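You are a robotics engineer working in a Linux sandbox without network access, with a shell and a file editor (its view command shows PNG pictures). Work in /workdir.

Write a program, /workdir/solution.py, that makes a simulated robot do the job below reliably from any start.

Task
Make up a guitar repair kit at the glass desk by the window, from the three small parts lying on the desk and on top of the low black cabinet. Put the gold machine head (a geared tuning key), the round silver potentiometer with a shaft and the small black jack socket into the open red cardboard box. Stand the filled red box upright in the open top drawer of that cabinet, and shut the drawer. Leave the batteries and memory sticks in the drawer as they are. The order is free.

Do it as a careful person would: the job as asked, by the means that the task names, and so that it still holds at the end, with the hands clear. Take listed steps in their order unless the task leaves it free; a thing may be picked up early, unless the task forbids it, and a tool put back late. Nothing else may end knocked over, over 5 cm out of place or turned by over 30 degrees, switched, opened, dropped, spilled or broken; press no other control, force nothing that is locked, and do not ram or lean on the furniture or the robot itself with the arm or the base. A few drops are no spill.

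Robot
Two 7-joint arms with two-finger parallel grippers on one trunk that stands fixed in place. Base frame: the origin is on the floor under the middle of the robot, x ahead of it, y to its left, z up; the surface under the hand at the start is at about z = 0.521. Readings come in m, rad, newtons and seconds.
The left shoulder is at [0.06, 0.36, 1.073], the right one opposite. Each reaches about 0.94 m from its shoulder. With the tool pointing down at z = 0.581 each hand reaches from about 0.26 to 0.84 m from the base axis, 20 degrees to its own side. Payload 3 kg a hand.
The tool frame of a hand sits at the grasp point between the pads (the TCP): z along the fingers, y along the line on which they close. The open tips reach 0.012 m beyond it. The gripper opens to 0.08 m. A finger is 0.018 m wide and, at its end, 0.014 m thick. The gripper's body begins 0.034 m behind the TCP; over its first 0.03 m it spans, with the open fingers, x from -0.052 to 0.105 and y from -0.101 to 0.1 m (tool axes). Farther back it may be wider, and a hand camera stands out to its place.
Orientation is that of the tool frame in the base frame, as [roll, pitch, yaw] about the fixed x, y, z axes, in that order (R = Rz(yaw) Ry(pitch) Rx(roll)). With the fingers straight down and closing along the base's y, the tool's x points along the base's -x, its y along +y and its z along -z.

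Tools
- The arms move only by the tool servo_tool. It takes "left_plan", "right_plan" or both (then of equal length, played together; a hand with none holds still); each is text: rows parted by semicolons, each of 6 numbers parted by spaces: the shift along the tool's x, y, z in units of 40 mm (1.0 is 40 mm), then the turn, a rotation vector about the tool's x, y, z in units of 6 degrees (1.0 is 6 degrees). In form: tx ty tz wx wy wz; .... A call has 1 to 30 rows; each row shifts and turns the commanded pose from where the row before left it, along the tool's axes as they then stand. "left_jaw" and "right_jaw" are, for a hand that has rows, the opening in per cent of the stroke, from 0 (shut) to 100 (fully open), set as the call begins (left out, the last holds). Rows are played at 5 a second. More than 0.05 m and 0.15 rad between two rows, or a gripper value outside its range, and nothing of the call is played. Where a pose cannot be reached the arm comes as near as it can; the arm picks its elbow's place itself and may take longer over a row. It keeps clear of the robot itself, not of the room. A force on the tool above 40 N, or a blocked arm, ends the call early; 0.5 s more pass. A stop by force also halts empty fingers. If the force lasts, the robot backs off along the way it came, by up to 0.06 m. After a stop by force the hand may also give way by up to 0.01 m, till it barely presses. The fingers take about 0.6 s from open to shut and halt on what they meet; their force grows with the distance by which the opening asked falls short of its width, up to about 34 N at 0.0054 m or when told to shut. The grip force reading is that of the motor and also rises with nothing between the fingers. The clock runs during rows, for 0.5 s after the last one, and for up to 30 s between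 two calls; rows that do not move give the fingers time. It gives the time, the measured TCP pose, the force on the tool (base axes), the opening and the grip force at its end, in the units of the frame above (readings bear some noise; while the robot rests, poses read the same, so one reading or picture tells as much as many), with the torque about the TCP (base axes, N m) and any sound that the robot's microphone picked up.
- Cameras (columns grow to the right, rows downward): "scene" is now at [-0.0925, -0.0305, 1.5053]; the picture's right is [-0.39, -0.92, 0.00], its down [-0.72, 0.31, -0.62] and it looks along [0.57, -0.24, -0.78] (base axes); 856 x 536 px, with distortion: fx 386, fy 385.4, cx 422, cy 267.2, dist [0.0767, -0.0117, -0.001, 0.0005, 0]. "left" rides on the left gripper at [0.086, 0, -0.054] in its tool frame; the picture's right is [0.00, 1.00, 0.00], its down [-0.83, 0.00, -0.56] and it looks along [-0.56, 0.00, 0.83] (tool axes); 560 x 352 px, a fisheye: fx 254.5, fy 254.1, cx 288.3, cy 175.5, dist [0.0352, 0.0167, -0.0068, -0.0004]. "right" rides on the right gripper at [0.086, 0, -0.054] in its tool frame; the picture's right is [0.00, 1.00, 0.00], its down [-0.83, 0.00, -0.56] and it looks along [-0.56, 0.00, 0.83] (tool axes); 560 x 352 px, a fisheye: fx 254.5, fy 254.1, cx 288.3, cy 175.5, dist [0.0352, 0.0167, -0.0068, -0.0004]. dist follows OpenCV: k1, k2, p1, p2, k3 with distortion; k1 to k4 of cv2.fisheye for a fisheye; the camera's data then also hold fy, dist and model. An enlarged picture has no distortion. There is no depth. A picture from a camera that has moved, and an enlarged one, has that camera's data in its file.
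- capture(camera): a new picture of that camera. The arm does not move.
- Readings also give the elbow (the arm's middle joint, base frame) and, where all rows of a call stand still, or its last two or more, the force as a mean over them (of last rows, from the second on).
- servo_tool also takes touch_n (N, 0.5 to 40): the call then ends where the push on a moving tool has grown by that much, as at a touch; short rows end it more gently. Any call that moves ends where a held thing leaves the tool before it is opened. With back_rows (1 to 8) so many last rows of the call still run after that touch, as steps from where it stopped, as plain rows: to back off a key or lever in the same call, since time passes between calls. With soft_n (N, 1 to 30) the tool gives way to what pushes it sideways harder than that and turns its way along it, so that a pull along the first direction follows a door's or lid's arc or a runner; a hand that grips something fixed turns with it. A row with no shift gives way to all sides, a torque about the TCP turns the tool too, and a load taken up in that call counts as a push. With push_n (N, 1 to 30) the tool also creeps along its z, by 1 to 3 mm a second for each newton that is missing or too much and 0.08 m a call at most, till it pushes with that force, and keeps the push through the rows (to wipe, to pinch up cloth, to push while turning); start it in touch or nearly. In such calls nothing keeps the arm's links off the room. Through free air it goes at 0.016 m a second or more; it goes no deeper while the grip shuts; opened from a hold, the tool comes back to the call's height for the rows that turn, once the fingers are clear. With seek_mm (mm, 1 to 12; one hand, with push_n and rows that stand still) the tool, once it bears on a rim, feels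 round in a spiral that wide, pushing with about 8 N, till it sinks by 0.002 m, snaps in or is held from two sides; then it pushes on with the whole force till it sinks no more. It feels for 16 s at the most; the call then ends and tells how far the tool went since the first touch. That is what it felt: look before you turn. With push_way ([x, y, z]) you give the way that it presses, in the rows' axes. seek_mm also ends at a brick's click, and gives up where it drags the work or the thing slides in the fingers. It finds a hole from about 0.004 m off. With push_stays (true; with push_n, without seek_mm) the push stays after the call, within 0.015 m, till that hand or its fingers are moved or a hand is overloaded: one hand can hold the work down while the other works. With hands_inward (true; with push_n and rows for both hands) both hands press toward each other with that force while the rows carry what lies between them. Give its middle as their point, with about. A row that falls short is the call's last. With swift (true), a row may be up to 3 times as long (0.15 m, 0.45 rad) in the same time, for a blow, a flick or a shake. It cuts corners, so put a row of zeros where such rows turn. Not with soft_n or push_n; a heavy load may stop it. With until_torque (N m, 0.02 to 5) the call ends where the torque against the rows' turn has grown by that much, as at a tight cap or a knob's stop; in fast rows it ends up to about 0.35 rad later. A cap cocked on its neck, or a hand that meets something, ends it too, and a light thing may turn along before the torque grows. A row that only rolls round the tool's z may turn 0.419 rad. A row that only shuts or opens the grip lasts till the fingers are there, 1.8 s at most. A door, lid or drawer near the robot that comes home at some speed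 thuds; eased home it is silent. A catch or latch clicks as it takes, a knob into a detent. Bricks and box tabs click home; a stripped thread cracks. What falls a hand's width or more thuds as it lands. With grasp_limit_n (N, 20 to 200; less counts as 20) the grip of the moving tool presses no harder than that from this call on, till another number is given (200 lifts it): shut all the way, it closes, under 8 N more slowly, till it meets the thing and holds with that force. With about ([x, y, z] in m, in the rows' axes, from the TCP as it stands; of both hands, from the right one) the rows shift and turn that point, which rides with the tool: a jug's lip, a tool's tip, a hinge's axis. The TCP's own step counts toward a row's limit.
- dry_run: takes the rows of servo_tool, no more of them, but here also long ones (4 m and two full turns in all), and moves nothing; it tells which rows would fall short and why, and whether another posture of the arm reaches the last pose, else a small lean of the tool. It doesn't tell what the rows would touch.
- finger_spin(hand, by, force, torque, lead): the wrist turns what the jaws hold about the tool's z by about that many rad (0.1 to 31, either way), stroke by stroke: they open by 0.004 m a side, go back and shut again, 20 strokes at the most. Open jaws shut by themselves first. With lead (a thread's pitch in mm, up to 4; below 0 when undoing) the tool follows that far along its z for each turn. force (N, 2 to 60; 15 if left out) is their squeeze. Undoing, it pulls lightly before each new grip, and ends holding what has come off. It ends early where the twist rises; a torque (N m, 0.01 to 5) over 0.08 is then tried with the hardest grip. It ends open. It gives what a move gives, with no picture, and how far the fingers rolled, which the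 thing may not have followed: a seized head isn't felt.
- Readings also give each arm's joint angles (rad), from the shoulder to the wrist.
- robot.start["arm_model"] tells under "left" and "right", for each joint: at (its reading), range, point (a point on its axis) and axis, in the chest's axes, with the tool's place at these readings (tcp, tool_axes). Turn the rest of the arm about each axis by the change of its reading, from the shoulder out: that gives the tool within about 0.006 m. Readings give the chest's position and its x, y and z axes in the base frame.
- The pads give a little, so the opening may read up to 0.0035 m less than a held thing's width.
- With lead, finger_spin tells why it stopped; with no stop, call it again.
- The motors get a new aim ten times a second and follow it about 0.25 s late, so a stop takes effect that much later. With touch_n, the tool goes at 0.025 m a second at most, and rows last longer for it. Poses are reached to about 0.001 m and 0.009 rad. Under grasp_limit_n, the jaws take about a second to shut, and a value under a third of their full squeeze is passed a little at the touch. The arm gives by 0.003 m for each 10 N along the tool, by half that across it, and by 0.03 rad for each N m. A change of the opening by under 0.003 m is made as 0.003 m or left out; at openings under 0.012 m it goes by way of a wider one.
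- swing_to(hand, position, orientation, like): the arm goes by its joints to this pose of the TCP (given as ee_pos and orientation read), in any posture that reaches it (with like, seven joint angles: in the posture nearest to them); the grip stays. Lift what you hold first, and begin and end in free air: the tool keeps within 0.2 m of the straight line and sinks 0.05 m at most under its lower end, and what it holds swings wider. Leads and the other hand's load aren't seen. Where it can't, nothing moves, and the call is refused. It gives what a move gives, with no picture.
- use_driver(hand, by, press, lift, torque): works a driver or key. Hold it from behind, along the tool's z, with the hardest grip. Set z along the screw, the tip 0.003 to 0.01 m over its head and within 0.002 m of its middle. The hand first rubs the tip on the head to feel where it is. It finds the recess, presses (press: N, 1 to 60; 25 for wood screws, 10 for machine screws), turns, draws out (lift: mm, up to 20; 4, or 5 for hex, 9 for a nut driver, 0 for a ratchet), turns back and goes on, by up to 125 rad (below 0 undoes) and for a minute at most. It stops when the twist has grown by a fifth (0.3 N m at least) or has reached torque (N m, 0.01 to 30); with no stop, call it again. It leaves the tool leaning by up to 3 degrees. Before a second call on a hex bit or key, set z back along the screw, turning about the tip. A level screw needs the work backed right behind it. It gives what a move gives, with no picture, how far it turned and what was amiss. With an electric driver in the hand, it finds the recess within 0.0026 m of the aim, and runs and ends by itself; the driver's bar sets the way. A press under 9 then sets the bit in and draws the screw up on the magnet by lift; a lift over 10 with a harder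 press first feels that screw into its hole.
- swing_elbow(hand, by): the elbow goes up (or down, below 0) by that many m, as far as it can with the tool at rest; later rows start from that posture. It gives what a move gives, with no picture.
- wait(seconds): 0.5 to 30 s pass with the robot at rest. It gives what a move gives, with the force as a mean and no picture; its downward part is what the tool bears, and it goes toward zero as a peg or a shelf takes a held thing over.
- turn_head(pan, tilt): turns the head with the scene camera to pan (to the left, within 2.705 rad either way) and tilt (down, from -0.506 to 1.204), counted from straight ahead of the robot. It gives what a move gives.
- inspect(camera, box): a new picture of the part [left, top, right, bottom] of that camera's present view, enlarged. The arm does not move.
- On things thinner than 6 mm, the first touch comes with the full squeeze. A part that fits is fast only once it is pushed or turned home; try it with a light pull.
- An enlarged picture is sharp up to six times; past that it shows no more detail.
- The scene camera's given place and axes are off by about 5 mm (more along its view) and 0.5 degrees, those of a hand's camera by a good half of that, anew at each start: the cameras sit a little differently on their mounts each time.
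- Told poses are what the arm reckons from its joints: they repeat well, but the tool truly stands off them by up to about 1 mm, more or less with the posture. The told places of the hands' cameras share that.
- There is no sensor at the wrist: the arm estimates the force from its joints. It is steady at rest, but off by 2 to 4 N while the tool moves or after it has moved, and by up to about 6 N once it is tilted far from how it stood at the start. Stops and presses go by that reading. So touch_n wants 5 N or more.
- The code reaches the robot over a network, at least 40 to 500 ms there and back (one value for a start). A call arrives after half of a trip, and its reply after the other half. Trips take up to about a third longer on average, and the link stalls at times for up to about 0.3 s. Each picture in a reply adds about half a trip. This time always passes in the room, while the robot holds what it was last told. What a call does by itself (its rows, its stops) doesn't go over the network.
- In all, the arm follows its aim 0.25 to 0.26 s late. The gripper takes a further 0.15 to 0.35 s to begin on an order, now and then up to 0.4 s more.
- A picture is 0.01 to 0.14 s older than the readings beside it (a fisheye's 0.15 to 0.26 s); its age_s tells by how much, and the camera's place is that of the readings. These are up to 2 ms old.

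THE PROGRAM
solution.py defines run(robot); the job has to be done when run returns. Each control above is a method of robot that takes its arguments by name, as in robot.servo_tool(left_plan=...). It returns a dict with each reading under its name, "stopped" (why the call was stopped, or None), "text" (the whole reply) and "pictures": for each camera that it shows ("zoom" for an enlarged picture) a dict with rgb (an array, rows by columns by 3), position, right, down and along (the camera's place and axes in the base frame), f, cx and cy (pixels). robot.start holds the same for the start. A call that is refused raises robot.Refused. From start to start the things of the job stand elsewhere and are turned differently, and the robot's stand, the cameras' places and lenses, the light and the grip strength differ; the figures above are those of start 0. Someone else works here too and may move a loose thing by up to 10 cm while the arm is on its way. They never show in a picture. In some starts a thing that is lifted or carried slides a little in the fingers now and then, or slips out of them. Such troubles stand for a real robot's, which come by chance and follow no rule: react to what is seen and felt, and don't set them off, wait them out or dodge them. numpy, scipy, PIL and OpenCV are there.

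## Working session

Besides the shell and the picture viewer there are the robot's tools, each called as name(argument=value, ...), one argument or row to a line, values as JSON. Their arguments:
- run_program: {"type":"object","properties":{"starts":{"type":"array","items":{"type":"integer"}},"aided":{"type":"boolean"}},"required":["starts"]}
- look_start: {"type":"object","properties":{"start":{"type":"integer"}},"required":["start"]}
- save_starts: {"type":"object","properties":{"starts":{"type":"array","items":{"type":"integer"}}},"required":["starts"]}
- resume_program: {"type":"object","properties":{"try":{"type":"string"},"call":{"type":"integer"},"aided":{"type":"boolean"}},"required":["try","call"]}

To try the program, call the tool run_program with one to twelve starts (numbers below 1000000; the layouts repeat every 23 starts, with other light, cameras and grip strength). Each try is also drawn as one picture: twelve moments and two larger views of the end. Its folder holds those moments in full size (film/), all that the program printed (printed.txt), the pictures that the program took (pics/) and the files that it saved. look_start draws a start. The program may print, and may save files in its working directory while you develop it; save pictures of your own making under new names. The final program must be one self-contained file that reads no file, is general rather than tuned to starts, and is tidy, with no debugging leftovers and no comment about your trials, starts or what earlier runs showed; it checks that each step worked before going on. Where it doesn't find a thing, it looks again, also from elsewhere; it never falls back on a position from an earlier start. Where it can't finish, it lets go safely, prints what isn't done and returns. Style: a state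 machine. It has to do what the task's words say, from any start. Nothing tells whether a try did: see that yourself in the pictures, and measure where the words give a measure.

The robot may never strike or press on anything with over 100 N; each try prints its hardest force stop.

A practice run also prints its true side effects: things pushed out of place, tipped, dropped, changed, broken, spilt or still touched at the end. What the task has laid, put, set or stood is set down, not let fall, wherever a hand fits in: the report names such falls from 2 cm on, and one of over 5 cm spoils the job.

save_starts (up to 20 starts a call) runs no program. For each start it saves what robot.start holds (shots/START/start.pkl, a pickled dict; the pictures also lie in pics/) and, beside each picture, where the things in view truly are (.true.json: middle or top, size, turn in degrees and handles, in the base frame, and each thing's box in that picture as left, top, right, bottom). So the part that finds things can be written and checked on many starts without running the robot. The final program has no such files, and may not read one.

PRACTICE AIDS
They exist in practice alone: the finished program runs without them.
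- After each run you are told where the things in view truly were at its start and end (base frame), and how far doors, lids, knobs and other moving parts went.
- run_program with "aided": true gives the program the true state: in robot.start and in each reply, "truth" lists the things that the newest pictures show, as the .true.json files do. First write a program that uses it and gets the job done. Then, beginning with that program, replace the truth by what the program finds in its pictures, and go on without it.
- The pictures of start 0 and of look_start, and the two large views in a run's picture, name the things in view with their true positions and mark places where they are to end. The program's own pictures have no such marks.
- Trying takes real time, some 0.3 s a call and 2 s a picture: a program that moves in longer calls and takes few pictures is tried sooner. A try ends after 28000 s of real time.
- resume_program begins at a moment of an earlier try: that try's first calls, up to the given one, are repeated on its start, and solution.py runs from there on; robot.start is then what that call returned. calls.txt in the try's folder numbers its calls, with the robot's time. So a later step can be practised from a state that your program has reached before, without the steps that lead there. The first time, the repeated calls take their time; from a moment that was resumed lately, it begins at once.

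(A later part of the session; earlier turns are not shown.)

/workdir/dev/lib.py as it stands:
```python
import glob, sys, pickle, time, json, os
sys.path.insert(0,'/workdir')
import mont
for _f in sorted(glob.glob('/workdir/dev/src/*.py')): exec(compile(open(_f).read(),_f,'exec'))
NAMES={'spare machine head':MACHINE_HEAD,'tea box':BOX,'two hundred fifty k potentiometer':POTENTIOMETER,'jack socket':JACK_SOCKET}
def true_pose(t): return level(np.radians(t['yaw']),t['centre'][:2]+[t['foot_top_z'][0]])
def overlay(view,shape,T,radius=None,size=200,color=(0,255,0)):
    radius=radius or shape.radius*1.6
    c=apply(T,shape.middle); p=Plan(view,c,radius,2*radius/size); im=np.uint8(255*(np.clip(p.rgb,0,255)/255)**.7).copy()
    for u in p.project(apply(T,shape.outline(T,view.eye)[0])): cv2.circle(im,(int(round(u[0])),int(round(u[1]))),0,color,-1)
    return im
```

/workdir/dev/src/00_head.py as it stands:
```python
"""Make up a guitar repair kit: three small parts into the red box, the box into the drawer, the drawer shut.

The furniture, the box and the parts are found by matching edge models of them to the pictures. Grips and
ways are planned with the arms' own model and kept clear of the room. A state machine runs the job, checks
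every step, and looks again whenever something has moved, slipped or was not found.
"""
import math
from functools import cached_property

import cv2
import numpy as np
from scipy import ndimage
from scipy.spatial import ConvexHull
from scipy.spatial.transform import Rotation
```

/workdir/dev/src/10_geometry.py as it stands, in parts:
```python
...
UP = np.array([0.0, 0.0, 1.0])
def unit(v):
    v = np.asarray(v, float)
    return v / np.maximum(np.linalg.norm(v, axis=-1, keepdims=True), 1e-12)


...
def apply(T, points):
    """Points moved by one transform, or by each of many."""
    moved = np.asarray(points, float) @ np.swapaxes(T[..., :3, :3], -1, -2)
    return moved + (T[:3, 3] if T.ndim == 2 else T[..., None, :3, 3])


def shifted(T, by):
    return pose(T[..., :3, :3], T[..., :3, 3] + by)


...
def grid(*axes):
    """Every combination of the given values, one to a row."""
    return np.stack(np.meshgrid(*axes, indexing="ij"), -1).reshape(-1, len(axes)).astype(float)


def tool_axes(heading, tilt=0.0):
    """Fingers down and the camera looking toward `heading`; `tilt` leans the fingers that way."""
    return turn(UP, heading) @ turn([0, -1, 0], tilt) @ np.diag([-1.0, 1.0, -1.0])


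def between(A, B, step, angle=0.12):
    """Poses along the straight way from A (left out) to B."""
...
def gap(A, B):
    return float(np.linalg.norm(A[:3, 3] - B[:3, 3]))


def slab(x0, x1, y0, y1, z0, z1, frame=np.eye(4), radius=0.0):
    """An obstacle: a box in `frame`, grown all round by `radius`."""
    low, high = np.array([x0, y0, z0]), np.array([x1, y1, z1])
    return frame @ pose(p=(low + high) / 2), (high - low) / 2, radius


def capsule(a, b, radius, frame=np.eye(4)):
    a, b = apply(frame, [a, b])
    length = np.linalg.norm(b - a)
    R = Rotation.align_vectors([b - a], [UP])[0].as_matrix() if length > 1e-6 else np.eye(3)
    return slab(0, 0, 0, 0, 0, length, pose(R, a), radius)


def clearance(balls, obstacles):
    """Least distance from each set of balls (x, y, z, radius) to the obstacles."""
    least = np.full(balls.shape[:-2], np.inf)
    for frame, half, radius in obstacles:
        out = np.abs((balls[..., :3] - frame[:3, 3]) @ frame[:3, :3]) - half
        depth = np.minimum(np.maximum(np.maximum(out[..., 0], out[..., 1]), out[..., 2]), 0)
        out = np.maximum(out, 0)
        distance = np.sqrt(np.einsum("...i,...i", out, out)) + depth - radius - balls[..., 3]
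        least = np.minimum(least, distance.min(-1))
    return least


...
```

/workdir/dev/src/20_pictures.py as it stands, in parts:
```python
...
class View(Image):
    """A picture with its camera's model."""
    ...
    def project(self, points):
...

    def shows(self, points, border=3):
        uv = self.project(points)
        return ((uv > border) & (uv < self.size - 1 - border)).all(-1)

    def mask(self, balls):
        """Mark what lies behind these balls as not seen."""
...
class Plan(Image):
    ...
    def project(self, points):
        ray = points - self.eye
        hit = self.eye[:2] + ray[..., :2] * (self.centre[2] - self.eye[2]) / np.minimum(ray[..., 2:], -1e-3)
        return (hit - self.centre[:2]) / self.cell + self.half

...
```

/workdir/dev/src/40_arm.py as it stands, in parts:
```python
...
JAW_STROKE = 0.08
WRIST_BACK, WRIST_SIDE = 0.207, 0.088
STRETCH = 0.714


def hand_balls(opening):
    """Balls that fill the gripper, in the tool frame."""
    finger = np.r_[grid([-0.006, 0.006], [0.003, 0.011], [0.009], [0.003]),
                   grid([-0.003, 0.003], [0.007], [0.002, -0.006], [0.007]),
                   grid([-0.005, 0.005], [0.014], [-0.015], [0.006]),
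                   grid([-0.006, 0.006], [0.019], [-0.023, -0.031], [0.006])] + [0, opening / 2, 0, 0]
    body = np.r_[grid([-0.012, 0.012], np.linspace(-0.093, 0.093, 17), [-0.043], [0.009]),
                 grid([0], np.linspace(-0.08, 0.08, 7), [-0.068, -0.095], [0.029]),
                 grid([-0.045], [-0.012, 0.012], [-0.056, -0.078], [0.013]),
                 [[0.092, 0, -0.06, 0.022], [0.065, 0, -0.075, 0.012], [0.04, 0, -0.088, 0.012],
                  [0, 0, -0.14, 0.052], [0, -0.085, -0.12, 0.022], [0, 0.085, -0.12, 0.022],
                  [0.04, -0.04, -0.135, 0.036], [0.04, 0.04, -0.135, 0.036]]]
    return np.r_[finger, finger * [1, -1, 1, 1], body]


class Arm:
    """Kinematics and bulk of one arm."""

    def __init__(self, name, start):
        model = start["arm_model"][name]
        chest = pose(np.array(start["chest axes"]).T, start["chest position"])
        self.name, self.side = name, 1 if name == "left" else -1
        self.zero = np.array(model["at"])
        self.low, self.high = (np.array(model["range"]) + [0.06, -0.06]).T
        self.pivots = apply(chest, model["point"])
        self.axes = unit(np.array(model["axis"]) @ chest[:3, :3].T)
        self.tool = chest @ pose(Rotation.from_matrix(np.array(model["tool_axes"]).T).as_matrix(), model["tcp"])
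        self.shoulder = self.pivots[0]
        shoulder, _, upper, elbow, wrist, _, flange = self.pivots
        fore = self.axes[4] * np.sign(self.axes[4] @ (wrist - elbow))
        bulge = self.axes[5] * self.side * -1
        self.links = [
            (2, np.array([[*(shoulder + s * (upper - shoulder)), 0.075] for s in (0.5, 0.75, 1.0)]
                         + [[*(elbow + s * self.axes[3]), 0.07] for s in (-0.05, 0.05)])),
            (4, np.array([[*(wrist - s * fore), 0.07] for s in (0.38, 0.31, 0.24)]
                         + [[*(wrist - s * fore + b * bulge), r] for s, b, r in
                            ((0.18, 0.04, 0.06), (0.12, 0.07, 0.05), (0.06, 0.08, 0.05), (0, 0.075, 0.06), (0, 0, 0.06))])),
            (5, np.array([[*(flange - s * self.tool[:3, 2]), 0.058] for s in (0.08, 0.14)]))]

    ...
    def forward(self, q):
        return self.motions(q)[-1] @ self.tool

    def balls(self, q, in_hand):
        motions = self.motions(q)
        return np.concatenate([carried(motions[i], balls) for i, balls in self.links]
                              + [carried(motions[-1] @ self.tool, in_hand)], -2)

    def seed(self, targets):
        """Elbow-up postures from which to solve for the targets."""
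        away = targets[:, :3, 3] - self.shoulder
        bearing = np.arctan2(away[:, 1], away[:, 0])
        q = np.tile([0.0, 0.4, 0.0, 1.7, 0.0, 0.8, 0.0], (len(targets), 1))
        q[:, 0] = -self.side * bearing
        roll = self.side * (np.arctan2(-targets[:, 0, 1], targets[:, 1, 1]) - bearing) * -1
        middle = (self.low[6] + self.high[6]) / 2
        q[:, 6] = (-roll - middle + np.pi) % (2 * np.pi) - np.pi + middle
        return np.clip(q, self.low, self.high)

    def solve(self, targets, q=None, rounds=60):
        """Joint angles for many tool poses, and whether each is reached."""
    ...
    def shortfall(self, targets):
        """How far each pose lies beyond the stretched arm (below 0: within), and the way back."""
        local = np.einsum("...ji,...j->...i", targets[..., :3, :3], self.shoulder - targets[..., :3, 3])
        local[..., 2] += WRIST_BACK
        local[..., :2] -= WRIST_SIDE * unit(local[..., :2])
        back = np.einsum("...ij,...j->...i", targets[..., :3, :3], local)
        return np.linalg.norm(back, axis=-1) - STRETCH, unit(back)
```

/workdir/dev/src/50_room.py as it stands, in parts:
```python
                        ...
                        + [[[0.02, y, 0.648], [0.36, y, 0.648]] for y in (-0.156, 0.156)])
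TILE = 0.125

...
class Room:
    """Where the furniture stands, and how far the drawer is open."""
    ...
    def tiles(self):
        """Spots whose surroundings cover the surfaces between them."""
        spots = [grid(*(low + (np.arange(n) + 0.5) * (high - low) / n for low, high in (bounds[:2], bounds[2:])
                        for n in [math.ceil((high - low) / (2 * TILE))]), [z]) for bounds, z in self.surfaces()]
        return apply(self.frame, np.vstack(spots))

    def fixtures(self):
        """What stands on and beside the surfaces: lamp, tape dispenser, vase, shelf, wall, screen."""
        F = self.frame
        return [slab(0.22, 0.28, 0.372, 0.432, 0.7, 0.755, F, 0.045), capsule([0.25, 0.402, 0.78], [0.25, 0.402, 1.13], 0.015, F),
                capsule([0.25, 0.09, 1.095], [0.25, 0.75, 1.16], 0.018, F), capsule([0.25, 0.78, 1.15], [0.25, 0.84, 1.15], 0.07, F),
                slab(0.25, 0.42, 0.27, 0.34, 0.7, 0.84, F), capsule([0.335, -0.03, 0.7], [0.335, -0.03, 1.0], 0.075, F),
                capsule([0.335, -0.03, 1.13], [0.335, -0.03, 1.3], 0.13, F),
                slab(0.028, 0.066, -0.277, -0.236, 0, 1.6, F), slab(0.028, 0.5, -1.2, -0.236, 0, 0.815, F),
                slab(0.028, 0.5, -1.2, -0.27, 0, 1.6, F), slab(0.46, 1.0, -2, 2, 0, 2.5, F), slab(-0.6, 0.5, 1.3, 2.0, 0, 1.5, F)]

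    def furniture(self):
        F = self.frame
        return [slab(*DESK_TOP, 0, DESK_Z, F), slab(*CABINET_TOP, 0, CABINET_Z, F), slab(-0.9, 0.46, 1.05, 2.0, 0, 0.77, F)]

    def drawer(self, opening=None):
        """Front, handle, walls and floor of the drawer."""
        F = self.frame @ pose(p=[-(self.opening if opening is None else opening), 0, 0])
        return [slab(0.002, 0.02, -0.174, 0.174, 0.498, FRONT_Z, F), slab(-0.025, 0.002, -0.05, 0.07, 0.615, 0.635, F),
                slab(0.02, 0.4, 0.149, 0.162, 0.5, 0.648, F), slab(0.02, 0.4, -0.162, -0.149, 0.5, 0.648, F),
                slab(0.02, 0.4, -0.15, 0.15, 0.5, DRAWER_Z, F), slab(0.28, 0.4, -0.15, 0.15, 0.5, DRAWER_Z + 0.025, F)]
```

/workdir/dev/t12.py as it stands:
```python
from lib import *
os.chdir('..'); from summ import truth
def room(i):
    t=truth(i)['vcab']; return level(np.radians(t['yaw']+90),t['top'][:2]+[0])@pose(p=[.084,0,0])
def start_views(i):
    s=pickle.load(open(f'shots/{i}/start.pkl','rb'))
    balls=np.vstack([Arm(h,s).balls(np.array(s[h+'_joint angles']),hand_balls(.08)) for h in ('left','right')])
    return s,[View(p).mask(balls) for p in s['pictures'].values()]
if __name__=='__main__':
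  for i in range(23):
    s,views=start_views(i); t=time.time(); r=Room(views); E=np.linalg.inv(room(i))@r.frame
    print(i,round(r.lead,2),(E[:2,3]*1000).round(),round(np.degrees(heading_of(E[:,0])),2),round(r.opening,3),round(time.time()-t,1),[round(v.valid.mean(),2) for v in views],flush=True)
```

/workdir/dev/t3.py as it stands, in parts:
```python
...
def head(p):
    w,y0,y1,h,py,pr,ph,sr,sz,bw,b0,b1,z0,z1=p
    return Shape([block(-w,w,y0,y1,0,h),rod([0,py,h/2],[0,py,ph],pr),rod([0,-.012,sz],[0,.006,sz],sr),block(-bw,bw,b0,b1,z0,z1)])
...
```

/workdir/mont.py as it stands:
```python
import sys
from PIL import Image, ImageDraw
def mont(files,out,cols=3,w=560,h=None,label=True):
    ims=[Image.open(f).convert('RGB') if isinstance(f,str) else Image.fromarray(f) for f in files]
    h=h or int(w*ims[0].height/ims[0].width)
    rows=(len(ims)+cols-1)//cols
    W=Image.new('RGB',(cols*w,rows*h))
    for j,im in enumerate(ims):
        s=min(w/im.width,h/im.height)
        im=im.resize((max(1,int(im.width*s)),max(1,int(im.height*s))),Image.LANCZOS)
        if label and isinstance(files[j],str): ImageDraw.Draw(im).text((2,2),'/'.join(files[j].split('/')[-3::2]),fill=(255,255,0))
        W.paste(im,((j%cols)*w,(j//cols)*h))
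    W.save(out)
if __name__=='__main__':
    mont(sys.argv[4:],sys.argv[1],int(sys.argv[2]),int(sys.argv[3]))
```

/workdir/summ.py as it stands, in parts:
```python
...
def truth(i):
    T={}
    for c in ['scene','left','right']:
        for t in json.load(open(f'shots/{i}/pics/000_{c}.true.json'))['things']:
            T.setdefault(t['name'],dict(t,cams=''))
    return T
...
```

```bash
cd /workdir/dev; python - <<'E'
p='/workdir/dev/src/40_arm.py'; s=open(p).read()
s=s.replace("bulge = self.axes[5] * self.side * -1","bulge = -self.side * self.axes[5]")
s=s.replace("roll = self.side * (np.arctan2(-targets[:, 0, 1], targets[:, 1, 1]) - bearing) * -1","roll = self.side * (np.arctan2(-targets[:, 0, 1], targets[:, 1, 1]) - bearing)")
s=s.replace("q[:, 6] = (-roll - middle","q[:, 6] = (roll - middle")
old=s[s.index("def hand_balls"):s.index("class Arm")]
new='''FINGER = np.r_[grid([-0.006, 0.006], [0.003, 0.011], [0.009], [0.003]),
               grid([-0.003, 0.003], [0.007], [0.002, -0.006], [0.007]),
               grid([-0.005, 0.005], [0.014], [-0.015], [0.006]),
               grid([-0.006, 0.006], [0.019], [-0.023, -0.031], [0.006])]
PALM = np.r_[grid([-0.012, 0.012], np.linspace(-0.093, 0.093, 17), [-0.043], [0.009]),
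             grid([0], np.linspace(-0.08, 0.08, 7), [-0.068, -0.095], [0.029]),
             grid([-0.045], [-0.012, 0.012], [-0.056, -0.078], [0.013]),
             [[0.092, 0, -0.06, 0.022], [0.065, 0, -0.075, 0.012], [0.04, 0, -0.088, 0.012],
              [0, 0, -0.14, 0.052], [0, -0.085, -0.12, 0.022], [0, 0.085, -0.12, 0.022],
              [0.04, -0.04, -0.135, 0.036], [0.04, 0.04, -0.135, 0.036]]]
PLATFORM = [slab(-0.6, 0.17, -0.48, 0.48, 0, 0.75), capsule([-0.2, 0, 0.7], [-0.17, 0, 1.5], 0.12)]


def finger_balls(opening):
    """Balls (x, y, z, radius) that fill the fingers, in the tool frame."""
    finger = FINGER + [0, opening / 2, 0, 0]
    return np.r_[finger, finger * [1, -1, 1, 1]]


def hand_balls(opening):
    return np.r_[finger_balls(opening), PALM]


'''
s=s.replace(old,new).replace("STRETCH = 0.714\n\n\n","STRETCH = 0.718\nFINGERTIP = 0.012\n")
s=s.rstrip()+'''

    def skeleton(self, q):
        """The whole arm as an obstacle to the other one."""
        motions = self.motions(q)
        spine = [apply(motions[i], self.pivots[i]) for i in (0, 3, 4, 6)] + [self.forward(q)[:3, 3]]
        return [capsule(a, b, radius) for a, b, radius in zip(spine, spine[1:], (0.09, 0.1, 0.11, 0.11))]

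    def workable(self, ways, in_hand, obstacles):
        """For many short ways of the tool: the posture in which each starts, and its least clearance."""
        first, least = np.zeros((len(ways), 7)), np.full(len(ways), -1.0)
        near = np.flatnonzero((self.shortfall(ways) < 0).all(1))
        if len(near):
            q, least[near] = None, np.inf
            for i in range(ways.shape[1]):
                q, reached = self.solve(ways[near, i], q)
                least[near] = np.minimum(least[near], np.where(reached, clearance(self.balls(q, in_hand), obstacles), -1))
                first[near] = q if i == 0 else first[near]
        return first, least

    def track(self, poses, q):
        """The postures in which the arm follows the poses from posture q, or None if it can't."""
        path = [q]
        for T in poses:
            (q,), (reached,) = self.solve(T[None], q, 25)
            if not reached or np.abs(q - path[-1]).max() > 0.6:
                return None
            path.append(q)
        return np.array(path)

    def route(self, start, goal, in_hand, obstacles):
        """Postures between which straight joint moves keep clear of the obstacles, or None."""
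        ends = np.array([start, goal])
        margin = min(0.03, 0.8 * clearance(self.balls(ends, in_hand), obstacles).min() - 0.001)
        ring = [pose(tool_axes(bearing), self.shoulder + [reach * math.cos(bearing), reach * math.sin(bearing), rise])
                for bearing in np.radians(np.arange(-110, 111, 22)) for reach, rise in ((0.36, 0.03), (0.5, -0.05), (0.6, -0.14))]
        nodes = [ends, self.solve(np.array(ring))[0]]
        nodes[1][:, 6] = ends[:, 6].mean()
        for q, T in zip(ends, self.forward(ends)):
            inward = unit((self.shoulder - T[:3, 3]) * [1, 1, 0])
            nodes.append(self.solve(shifted(T, grid([0, 0.08, 0.16], [0.01, 0.06, 0.14]) @ [inward, UP]), q)[0])
        nodes = np.vstack(nodes)
        usable = clearance(self.balls(nodes, in_hand), obstacles) >= margin
        cost = (np.linalg.norm((nodes[:, None] - nodes) * JOINT_EFFORT, axis=2) + 0.2) * np.outer(usable, usable)
        for _ in range(400):
            before, chain = dijkstra(cost, indices=1, return_predecessors=True)[1], [0]
            if before[0] < 0:
                return None
            while chain[-1] != 1:
                chain.append(before[chain[-1]])
            blocked = [(a, b) for a, b in zip(chain, chain[1:]) if clearance(self.balls(
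                np.linspace(nodes[a], nodes[b], round(25 * cost[a, b])), in_hand), obstacles).min() < margin]
            if not blocked:
                return nodes[chain]
            for a, b in blocked:
                cost[a, b] = cost[b, a] = 0
        return None
'''
s=s.replace("""        \"\"\"How far each pose lies beyond the stretched arm (below 0: within), and the way back.\"\"\"""","""        \"\"\"How far each pose lies beyond the stretched arm (below 0: within).\"\"\"""")
s=s.replace("""        back = np.einsum("...ij,...j->...i", targets[..., :3, :3], local)
        return np.linalg.norm(back, axis=-1) - STRETCH, unit(back)""","""        return np.linalg.norm(local, axis=-1) - STRETCH""")
s=s.replace("FINGERTIP = 0.012\n","FINGERTIP = 0.012\nJOINT_EFFORT = np.array([1, 1, 0.8, 0.8, 0.4, 0.4, 0.25])\n")
open(p,'w').write(s)
p='/workdir/dev/src/00_head.py'; s=open(p).read()
s=s.replace("import math\n","import copy\nimport math\n").replace("from scipy.spatial import ConvexHull","from scipy.sparse.csgraph import dijkstra\nfrom scipy.spatial import ConvexHull")
open(p,'w').write(s)
p='/workdir/dev/src/20_pictures.py'; s=open(p).read()
s=s.replace('''    def shows(self, points''','''    def moved(self, T):
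        """The same camera after a rigid motion."""
        view = copy.copy(self)
        view.eye, view.axes = apply(T, self.eye), self.axes @ T[:3, :3].T
        return view

    def shows(self, points''')
open(p,'w').write(s)
p='/workdir/dev/src/10_geometry.py'; s=open(p).read()
s=s.replace('''def clearance(''','''def grown(obstacles, by):
    return [(frame, half, radius + by) for frame, half, radius in obstacles]


def clearance(''')
open(p,'w').write(s)
E
cat > src/60_robot.py <<'E'
# ---------------------------------------------------------------- the robot

class Setback(Exception):
    """A step did not work out; the job goes on from a fresh look."""


class Machine:
    """The robot with its latest readings, its cameras and its two hands."""

    def __init__(self, robot):
        self.robot, self.now = robot, robot.start
        self.hands = [Hand(self, name) for name in ("left", "right")]
        self.head = View(robot.start["pictures"]["scene"])

    def act(self, tool, **arguments):
        """Make a call that gives readings; returns why it was stopped, if it was."""
        self.now = getattr(self.robot, tool)(**arguments)
        return self.now["stopped"]

    def unveiled(self, picture):
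        """A view in which the robot's own arms are marked as hiding what is behind them."""
        return View(picture).mask(np.vstack([hand.balls(hand.joints, hand.bulk()) for hand in self.hands]))

    def capture(self, camera):
        return self.unveiled(self.robot.capture(camera=camera)["pictures"][camera])

    def turn_head(self, pan, tilt):
        self.act("turn_head", pan=float(np.clip(pan, -2.7, 2.7)), tilt=float(np.clip(tilt, -0.5, 1.2)))
        self.head = self.capture("scene")
        return self.head

    def picture_of(self, centre, radius, hand=None):
        """The sharpest view of a ball in the room, from a hand or else from the head."""
        if hand:
            self.act("wait", seconds=0.5)
        elif unit(centre - self.head.eye) @ self.head.axes[2] < 0.92:
            x, y, z = centre - self.head.eye
            self.turn_head(math.atan2(y, x), math.atan2(-z, math.hypot(x, y)))
        name, lens = (hand.name, hand.camera()) if hand else ("scene", self.head)
        uv = lens.project(centre + grid([-1, 0, 1], [-1, 0, 1], [-0.015, 0.045]) * [radius, radius, 1])
        low, high = np.clip([uv.min(0), uv.max(0)], 0, lens.size).round()
        if (high - low).min() < 12 or (high - low).max() > 0.6 * lens.size[0]:
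            return self.capture(name)
        return self.unveiled(self.robot.inspect(camera=name, box=[int(v) for v in (*low, *high)])["pictures"]["zoom"])


class Hand(Arm):
    """One arm as it stands and moves."""

    def __init__(self, machine, name):
        super().__init__(name, machine.now)
        self.machine, self.load = machine, None
        self.lens = View(machine.now["pictures"][name]).moved(np.linalg.inv(self.pose))

    def reading(self, key):
        return np.array(self.machine.now[f"{self.name}_{key}"], float)

    @property
    def pose(self):
        return pose(Rotation.from_euler("xyz", self.reading("orientation")).as_matrix(), self.reading("ee_pos"))

    @property
    def joints(self):
        return self.reading("joint angles")

    @property
    def opening(self):
        return float(self.reading("grip_width"))

    def camera(self):
        return self.lens.moved(self.pose)

    def bulk(self):
        """Balls that fill the gripper and what it holds."""
        return np.r_[hand_balls(self.opening), self.load.balls if self.load else np.zeros((0, 4))]

    def effort(self, q):
        return np.linalg.norm((q - self.joints) * JOINT_EFFORT, axis=-1)

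    def play(self, rows, **options):
        plan = "; ".join(" ".join(f"{v:.5f}" for v in row) for row in rows)
        return self.machine.act("servo_tool", **{f"{self.name}_plan": plan}, **options)

    def follow(self, poses, **options):
        """Move the tool through the poses; returns why it stopped early, if it did."""
        chain = np.r_[self.pose[None], poses]
        steps = np.linalg.inv(chain[:-1]) @ chain[1:]
        rows = np.c_[steps[:, :3, 3] / 0.04, Rotation.from_matrix(steps[:, :3, :3]).as_rotvec(degrees=True) / 6]
        for batch in np.array_split(rows, math.ceil(len(rows) / 30)):
            stopped = self.play(batch, **options)
            if stopped:
                return stopped
        return None

    def move(self, target, step=0.02, **options):
        return self.follow(between(self.pose, target, step), **options)

    def set_jaws(self, opening, **options):
        jaw = {f"{self.name}_jaw": float(np.clip(100 * opening / JAW_STROKE, 0, 100))}
        self.play(np.zeros((1, 6)), **jaw, **options)

    def travel(self, goal, obstacles):
        """Go through free air to a posture."""
        route = self.route(self.joints, goal, self.bulk(), obstacles)
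        if route is None:
            raise Setback(f"the {self.name} arm has no clear way")
        for a, b in zip(route, route[1:]):
            for q in np.linspace(a, b, math.ceil(np.linalg.norm((b - a) * JOINT_EFFORT) / 0.5 + 1e-9) + 1)[1:]:
                T = self.forward(q)
                try:
                    stopped = self.machine.act("swing_to", hand=self.name, position=T[:3, 3].tolist(), like=q.tolist(),
                                               orientation=Rotation.from_matrix(T[:3, :3]).as_euler("xyz").tolist())
                except self.machine.robot.Refused:
                    stopped = self.move(T)
                if stopped or gap(self.pose, T) > 0.02:
                    raise Setback(f"the {self.name} arm was held up on its way")


E
sed -n 1,45p src/40_arm.py; cat > t13.py <<'E'
from t12 import *
s,views=start_views(0)
for h in ('left','right'):
    a=Arm(h,s); T=np.array([pose(tool_axes(hd,.2),a.shoulder+[.5,.1,-.2]) for hd in np.arange(-3,3,1.)])
    print(a.seed(T)[:,6].round(2),a.solve(T)[0][:,6].round(2),a.solve(T)[1],a.low[6],a.high[6])
E
python t13.py
```

```text
# ---------------------------------------------------------------- arms

JAW_STROKE = 0.08
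WRIST_BACK, WRIST_SIDE = 0.207, 0.088
STRETCH = 0.718
FINGERTIP = 0.012
JOINT_EFFORT = np.array([1, 1, 0.8, 0.8, 0.4, 0.4, 0.25])
FINGER = np.r_[grid([-0.006, 0.006], [0.003, 0.011], [0.009], [0.003]),
               grid([-0.003, 0.003], [0.007], [0.002, -0.006], [0.007]),
               grid([-0.005, 0.005], [0.014], [-0.015], [0.006]),
               grid([-0.006, 0.006], [0.019], [-0.023, -0.031], [0.006])]
PALM = np.r_[grid([-0.012, 0.012], np.linspace(-0.093, 0.093, 17), [-0.043], [0.009]),
             grid([0], np.linspace(-0.08, 0.08, 7), [-0.068, -0.095], [0.029]),
             grid([-0.045], [-0.012, 0.012], [-0.056, -0.078], [0.013]),
             [[0.092, 0, -0.06, 0.022], [0.065, 0, -0.075, 0.012], [0.04, 0, -0.088, 0.012],
              [0, 0, -0.14, 0.052], [0, -0.085, -0.12, 0.022], [0, 0.085, -0.12, 0.022],
              [0.04, -0.04, -0.135, 0.036], [0.04, 0.04, -0.135, 0.036]]]
PLATFORM = [slab(-0.6, 0.17, -0.48, 0.48, 0, 0.75), capsule([-0.2, 0, 0.7], [-0.17, 0, 1.5], 0.12)]


def finger_balls(opening):
    """Balls (x, y, z, radius) that fill the fingers, in the tool frame."""
    finger = FINGER + [0, opening / 2, 0, 0]
    return np.r_[finger, finger * [1, -1, 1, 1]]


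def hand_balls(opening):
    return np.r_[finger_balls(opening), PALM]


class Arm:
    """Kinematics and bulk of one arm."""

    def __init__(self, name, start):
        model = start["arm_model"][name]
        chest = pose(np.array(start["chest axes"]).T, start["chest position"])
        self.name, self.side = name, 1 if name == "left" else -1
        self.zero = np.array(model["at"])
        self.low, self.high = (np.array(model["range"]) + [0.06, -0.06]).T
        self.pivots = apply(chest, model["point"])
        self.axes = unit(np.array(model["axis"]) @ chest[:3, :3].T)
        self.tool = chest @ pose(Rotation.from_matrix(np.array(model["tool_axes"]).T).as_matrix(), model["tcp"])
        self.shoulder = self.pivots[0]
        shoulder, _, upper, elbow, wrist, _, flange = self.pivots
        fore = self.axes[4] * np.sign(self.axes[4] @ (wrist - elbow))
[-3.2 -2.2 -1.2 -0.2  0.8  1.8] [-3.18 -2.41 -1.55 -0.31  1.13  2.02] [ True  True  True  True  True  True] -3.58774 2.01694
[-3.09  2.02  1.2   0.2  -0.8  -1.8 ] [-3.1   2.02  1.55  0.31 -1.13 -2.09] [ True  True  True  True  True  True] -3.58774 2.01694
```

```bash
cd /workdir; df -h . | tail -1; ls runs/006_start18 runs/006_start18/pics | head -50; head -12 runs/006_start18/calls.txt | cut -c1-150; du -sh runs/*
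```

```text
/dev/vda        252G  1.6G   80G   2% /
runs/006_start18:
calls.txt
film
film.png
log.pkl
pics
printed.txt
solution.py

runs/006_start18/pics:
000_left.json
000_left.png
000_right.json
000_right.png
000_scene.json
000_scene.png
022_scene.json
022_scene.png
023_zoom.json
023_zoom.png
025_scene.json
025_scene.png
027_scene.json
027_scene.png
028_left.json
028_left.png
031_scene.json
031_scene.png
033_zoom.json
033_zoom.png
039_scene.json
039_scene.png
040_zoom.json
040_zoom.png
042_scene.json
042_scene.png
044_scene.json
044_scene.png
045_left.json
045_left.png
048_scene.json
048_scene.png
050_zoom.json
050_zoom.png
058_scene.json
058_scene.png
059_zoom.json
059_zoom.png
061_scene.json
061_scene.png
1 6.2 s swing_to
2 7.7 s swing_to
3 9.0 s swing_to
4 10.3 s servo_tool
5 11.5 s wait
6 13.1 s servo_tool
7 14.2 s wait
8 15.4 s servo_tool
9 16.6 s wait
10 17.5 s servo_tool
11 18.7 s wait
12 23.9 s swing_to
9.7M	runs/003_start0
84M	runs/004_start18
41M	runs/005_start1
35M	runs/006_start18
```

```bash
cd /workdir/dev; cat > devtools.py <<'E'


# ---- development only
import pickle, time
class Recorder:
    def __init__(self, robot):
        self._robot, self.start, self.Refused, self.calls, self.truth = robot, robot.start, robot.Refused, [], {}
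        self.note(robot.start)
    def note(self, r):
        for t in r.get('truth') or []: self.truth[t['name']] = t
    def __getattr__(self, name):
        def call(**kw):
            try: r = getattr(self._robot, name)(**kw)
            except self.Refused as e:
                self.calls.append((name, kw, str(e))); print('   #%d REFUSED' % len(self.calls), name, e); raise
            self.calls.append((name, kw, r)); self.note(r)
            extra = [l for l in r['text'].split('\n') if 'heard' in l or 'short' in l]
            if r.get('stopped') or extra: print('   #%d' % len(self.calls), name, str(r.get('stopped'))[:150], extra)
            return r
        return call
    def save(self):
        pickle.dump((self.start, self.calls), open('rec.pkl', 'wb'))
E
cat > collect.py <<'E'
def run(robot):
    rec = Recorder(robot); m = Machine(rec); t0 = time.time()
    room = Room([m.unveiled(p) for p in robot.start['pictures'].values()])
    def obstacles(hand):
        other = m.hands[hand is m.hands[0]]
        return grown(room.fixtures(), 0.012) + room.furniture() + room.drawer() + PLATFORM + other.skeleton(other.joints) + [capsule(h.shoulder - 0.4 * UP, h.shoulder - 0.13 * UP, 0.075) for h in m.hands]
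    for hand in m.hands:
        bearings = hand.side * np.radians([50, 40, 60, 30, 70, 20])
        P = np.array([pose(tool_axes(b), hand.shoulder + [0.38 * math.cos(b), 0.38 * math.sin(b), 0.03]) for b in bearings])
        q, c = hand.workable(P[:, None], hand.bulk(), obstacles(hand))
        print(hand.name, c.round(3), 'start', clearance(hand.balls(hand.joints, hand.bulk()), obstacles(hand)))
        goal = q[np.minimum(c, 0.05).argmax()]
        hand.travel(goal, obstacles(hand)); print('  off', (hand.joints - goal).round(2), m.now['clock'])
    log = []
    for spot in room.tiles():
        v = m.picture_of(spot, TILE + 0.03); log.append((spot, v))
    print(time.time() - t0)
    pickle.dump((room.frame, room.opening, rec.truth, [(s, v.__dict__) for s, v in log]), open('tiles.pkl', 'wb'))
E
cat > build.py <<'E'
import glob,sys
src=''.join(open(f).read().rstrip('\n')+'\n'+('\n' if f.endswith('00_head.py') else '\n\n') for f in sorted(glob.glob('/workdir/dev/src/*.py'))).rstrip('\n')+'\n'
for f in sys.argv[1:]: src+='\n\n'+open('/workdir/dev/'+f).read()
open('/workdir/solution.py','w').write(src); print(len(src.split('\n')),'lines')
E
python build.py devtools.py collect.py
```

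```text
854 lines
```

run_program(
  starts=[0,5,16,22],
  aided=true,
)

```text
start 0: the program ran to its end; ended at 37 s after 37 calls; force stops 0; side effects: none; picture: runs/007_start0/film.png
truly, at the start (base frame, m): spare machine head middle [0.767, -0.546, 0.708], turned 86.0 degrees; tea box middle [0.699, -0.05, 0.789], turned -157.0 degrees; two hundred fifty k potentiometer middle [0.62, 0.28, 0.765], turned 68.0 degrees; jack socket middle [0.756, 0.09, 0.758], turned -72.0 degrees; vcab top [0.579, -0.488, 0.521], turned -90.0 degrees; vase cabinet top drawer middle [0.52, -0.488, 0.563], slid to 0.3 (shut 0.0, open 0.328)
truly, at the end (base frame, m): spare machine head middle [0.767, -0.546, 0.708], turned 86.0 degrees; tea box middle [0.699, -0.05, 0.789], turned -157.0 degrees; two hundred fifty k potentiometer middle [0.62, 0.28, 0.765], turned 68.0 degrees; jack socket middle [0.756, 0.09, 0.758], turned -72.0 degrees; vcab top [0.579, -0.488, 0.521], turned -90.0 degrees; vase cabinet top drawer middle [0.52, -0.488, 0.563], slid to 0.3 (shut 0.0, open 0.328); computer mouse middle [0.305, 0.675, 0.675], turned 20.0 degrees
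truly, parts that move: vase cabinet top drawer slides from 0 (shut) to 328 (open) mm: 300 at the start, 300 to 300 on the way, 300 at the end; printer power button slides from 0 (shut) to 2 (open) mm: -0 at the start, -0 to -0 on the way, -0 at the end
left [0.073 0.083 0.048 0.099 0.03  0.12 ] start 0.13523824753530295
  off [-0.01  0.    0.01 -0.    0.    0.    0.  ] 12.5
right [0.073 0.082 0.072 0.098 0.078 0.12 ] start 0.12950836347432265
  off [-0.01  0.    0.   -0.    0.   -0.   -0.  ] 15.9
65.57199501991272

start 5: the program ran to its end; ended at 46 s after 38 calls; force stops 0; side effects: none; picture: runs/007_start5/film.png
truly, at the start (base frame, m): spare machine head middle [0.896, -0.646, 0.708], turned 130.0 degrees; tea box middle [0.565, -0.045, 0.789], turned 91.0 degrees; two hundred fifty k potentiometer middle [0.712, 0.16, 0.765], turned 123.0 degrees; jack socket middle [0.837, 0.12, 0.758], turned -78.0 degrees; vcab top [0.579, -0.488, 0.521], turned -90.0 degrees; vase cabinet top drawer middle [0.52, -0.488, 0.563], slid to 0.3 (shut 0.0, open 0.328); desk lamp arm middle [0.913, 0.039, 1.136], turned to -0.0 degrees (shut -25.0, open 20.0); desk lamp switch middle [0.871, -0.086, 0.791], turned to 7.0 degrees (shut -7.0, open 7.0)
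truly, at the end (base frame, m): spare machine head middle [0.896, -0.646, 0.708], turned 130.0 degrees; tea box middle [0.565, -0.045, 0.789], turned 91.0 degrees; two hundred fifty k potentiometer middle [0.712, 0.16, 0.765], turned 123.0 degrees; jack socket middle [0.837, 0.12, 0.758], turned -78.0 degrees; vcab top [0.579, -0.488, 0.521], turned -90.0 degrees; vase cabinet top drawer middle [0.52, -0.488, 0.563], slid to 0.3 (shut 0.0, open 0.328); computer mouse middle [0.305, 0.675, 0.675], turned 20.0 degrees
truly, parts that move: vase cabinet top drawer slides from 0 (shut) to 328 (open) mm: 300 at the start, 300 to 300 on the way, 300 at the end; desk lamp arm turns from -25 (shut) to 20 (open) degrees: -0 at the start, -0 to -0 on the way, -0 at the end; desk lamp switch turns from -7 (shut) to 7 (open) degrees: 7 at the start, 7 to 7 on the way, 7 at the end
left [0.071 0.083 0.045 0.099 0.026 0.12 ] start 0.13681399147670015
  off [-0.   -0.    0.    0.    0.01 -0.   -0.01] 13.8
right [0.073 0.083 0.072 0.099 0.078 0.12 ] start 0.12643057839929062
  off [-0.   -0.    0.    0.    0.01 -0.   -0.01] 17.4
68.99651145935059

start 16: the program ran to its end; ended at 21 s after 30 calls; force stops 0; side effects: none; picture: runs/007_start16/film.png
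truly, at the start (base frame, m): spare machine head middle [0.937, 0.227, 0.708], turned -165.0 degrees; tea box middle [0.534, 0.319, 0.789], turned 174.0 degrees; two hundred fifty k potentiometer middle [0.326, 0.585, 0.765], turned -101.0 degrees; jack socket middle [0.447, 0.668, 0.758], turned 65.0 degrees; vcab top [0.719, 0.1, 0.521], turned -45.0 degrees; vase cabinet top drawer middle [0.678, 0.058, 0.563], slid to 0.3 (shut 0.0, open 0.328); desk lamp arm middle [0.583, 0.708, 1.136], turned to -0.0 degrees (shut -25.0, open 20.0); desk lamp switch middle [0.641, 0.59, 0.791], turned to 7.0 degrees (shut -7.0, open 7.0)
truly, at the end (base frame, m): spare machine head middle [0.937, 0.227, 0.708], turned -165.0 degrees; tea box middle [0.534, 0.319, 0.789], turned 174.0 degrees; two hundred fifty k potentiometer middle [0.326, 0.585, 0.765], turned -101.0 degrees; jack socket middle [0.447, 0.668, 0.758], turned 65.0 degrees; vcab top [0.719, 0.1, 0.521], turned -45.0 degrees; vase cabinet top drawer middle [0.678, 0.058, 0.563], slid to 0.3 (shut 0.0, open 0.328); desk lamp arm middle [0.583, 0.708, 1.136], turned to -0.0 degrees (shut -25.0, open 20.0)
truly, parts that move: vase cabinet top drawer slides from 0 (shut) to 328 (open) mm: 300 at the start, 300 to 300 on the way, 300 at the end; desk lamp arm turns from -25 (shut) to 20 (open) degrees: -0 at the start, -0 to -0 on the way, -0 at the end; desk lamp switch turns from -7 (shut) to 7 (open) degrees: 7 at the start, 7 to 7 on the way, 7 at the end
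left [0.073 0.083 0.072 0.099 0.078 0.12 ] start 0.12106699282302791
  off [-0.01 -0.    0.    0.    0.   -0.    0.  ] 8.9
right [0.073 0.082 0.072 0.098 0.078 0.12 ] start 0.1363363904883937
  off [-0.01 -0.    0.01  0.    0.01 -0.   -0.  ] 15.6
50.73537254333496

start 22: the program ran to its end; ended at 35 s after 37 calls; force stops 0; side effects: none; picture: runs/007_start22/film.png
truly, at the start (base frame, m): spare machine head middle [0.702, 0.766, 0.708], turned 65.0 degrees; tea box middle [0.363, 0.852, 0.789], turned -121.0 degrees; two hundred fifty k potentiometer middle [-0.008, 1.132, 0.765], turned -167.0 degrees; vcab top [0.472, 0.559, 0.521], turned -45.0 degrees; vase cabinet top drawer middle [0.43, 0.518, 0.563], slid to 0.3 (shut 0.0, open 0.328); printer power button middle [0.832, 0.365, 1.055], slid to -0.0 (shut 0.0, open 0.002)
truly, at the end (base frame, m): spare machine head middle [0.702, 0.766, 0.708], turned 65.0 degrees; tea box middle [0.363, 0.852, 0.789], turned -121.0 degrees; two hundred fifty k potentiometer middle [-0.008, 1.132, 0.765], turned -167.0 degrees; jack socket middle [0.062, 1.017, 0.758], turned 67.0 degrees; vcab top [0.472, 0.559, 0.521], turned -45.0 degrees; vase cabinet top drawer middle [0.43, 0.518, 0.563], slid to 0.3 (shut 0.0, open 0.328)
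truly, parts that move: vase cabinet top drawer slides from 0 (shut) to 328 (open) mm: 300 at the start, 300 to 300 on the way, 300 at the end; printer power button slides from 0 (shut) to 2 (open) mm: -0 at the start, -0 to -0 on the way, -0 at the end
left [0.073 0.083 0.072 0.098 0.078 0.12 ] start 0.11602303602082194
  off [-0.01  0.    0.   -0.    0.    0.   -0.01] 7.2
right [0.073 0.082 0.072 0.098 0.078 0.12 ] start 0.13332416451431728
  off [-0.01  0.    0.01 -0.    0.    0.   -0.01] 15.2
58.58437943458557
```

```bash
cd /workdir/dev; cat > t14.py <<'E'
from lib import *
def load_tiles(run):
    F,op,T,log=pickle.load(open(f'/workdir/runs/{run}/tiles.pkl','rb'))
    room=Room.__new__(Room); room.frame,room.opening=F,op
    out=[]
    for s,d in log:
        v=View.__new__(View); v.__dict__.update(d); out.append((s,v))
    return room,T,out
if __name__=='__main__':
    room,T,tiles=load_tiles(sys.argv[1])
    print(len(tiles),[v.rgb.shape for s,v in tiles])
    mont.mont([np.uint8(v.rgb*(0.5+0.5*v.valid[...,None])) for s,v in tiles],'/workdir/pics/m.png',5,320,220)
E
python t14.py 007_start0
```

```text
20 [(537, 856, 3), (537, 856, 3), (537, 856, 3), (537, 856, 3), (537, 856, 3), (537, 856, 3), (537, 856, 3), (537, 856, 3), (537, 856, 3), (537, 856, 3), (537, 856, 3), (537, 856, 3), (537, 856, 3), (537, 856, 3), (537, 856, 3), (537, 856, 3), (537, 856, 3), (537, 856, 3), (537, 856, 3), (537, 856, 3)]
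```

View /workdir/pics/m.png

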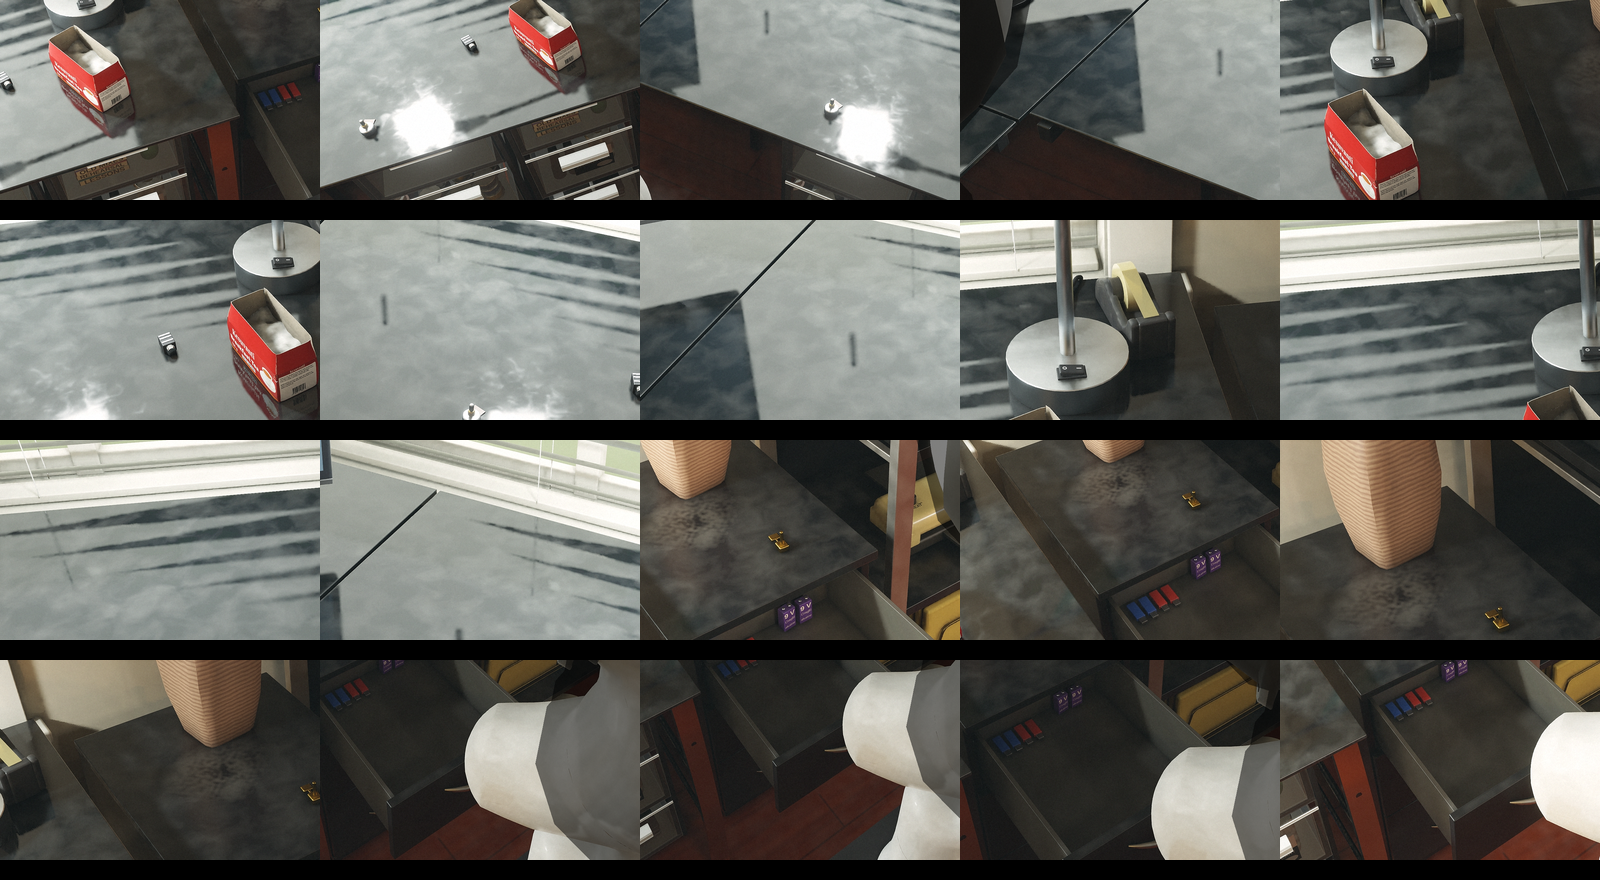

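```bash
cd /workdir/dev; python - <<'E'
p='/workdir/dev/src/50_room.py'; s=open(p).read()
s=s.replace("TILE = 0.125","TILE = 0.18")
s=s.replace("slab(0.22, 0.28, 0.372, 0.432, 0.7, 0.755, F, 0.045)","slab(0.2, 0.3, 0.352, 0.452, 0.7, 0.775, F, 0.022)")
open(p,'w').write(s)
p='/workdir/dev/src/40_arm.py'; s=open(p).read()
s=s.replace("""        self.links = [
""","""        self.links = [
            (0, np.array([[*shoulder, 0.1]])),
""") if False else s
open(p,'w').write(s)
p='/workdir/dev/src/60_robot.py'; s=open(p).read()
s=s.replace("""        return View(picture).mask(np.vstack([hand.balls(hand.joints, hand.bulk()) for hand in self.hands]))
""","""        shoulders = [[*hand.shoulder - drop * UP, 0.115] for hand in self.hands for drop in (0, 0.15)]
        return View(picture).mask(np.vstack([shoulders] + [hand.balls(hand.joints, hand.bulk()) for hand in self.hands]))
""")
open(p,'w').write(s)
E
sed -i 's/TILE + 0.03/TILE/' collect.py; python build.py devtools.py collect.py
```

```text
855 lines
```

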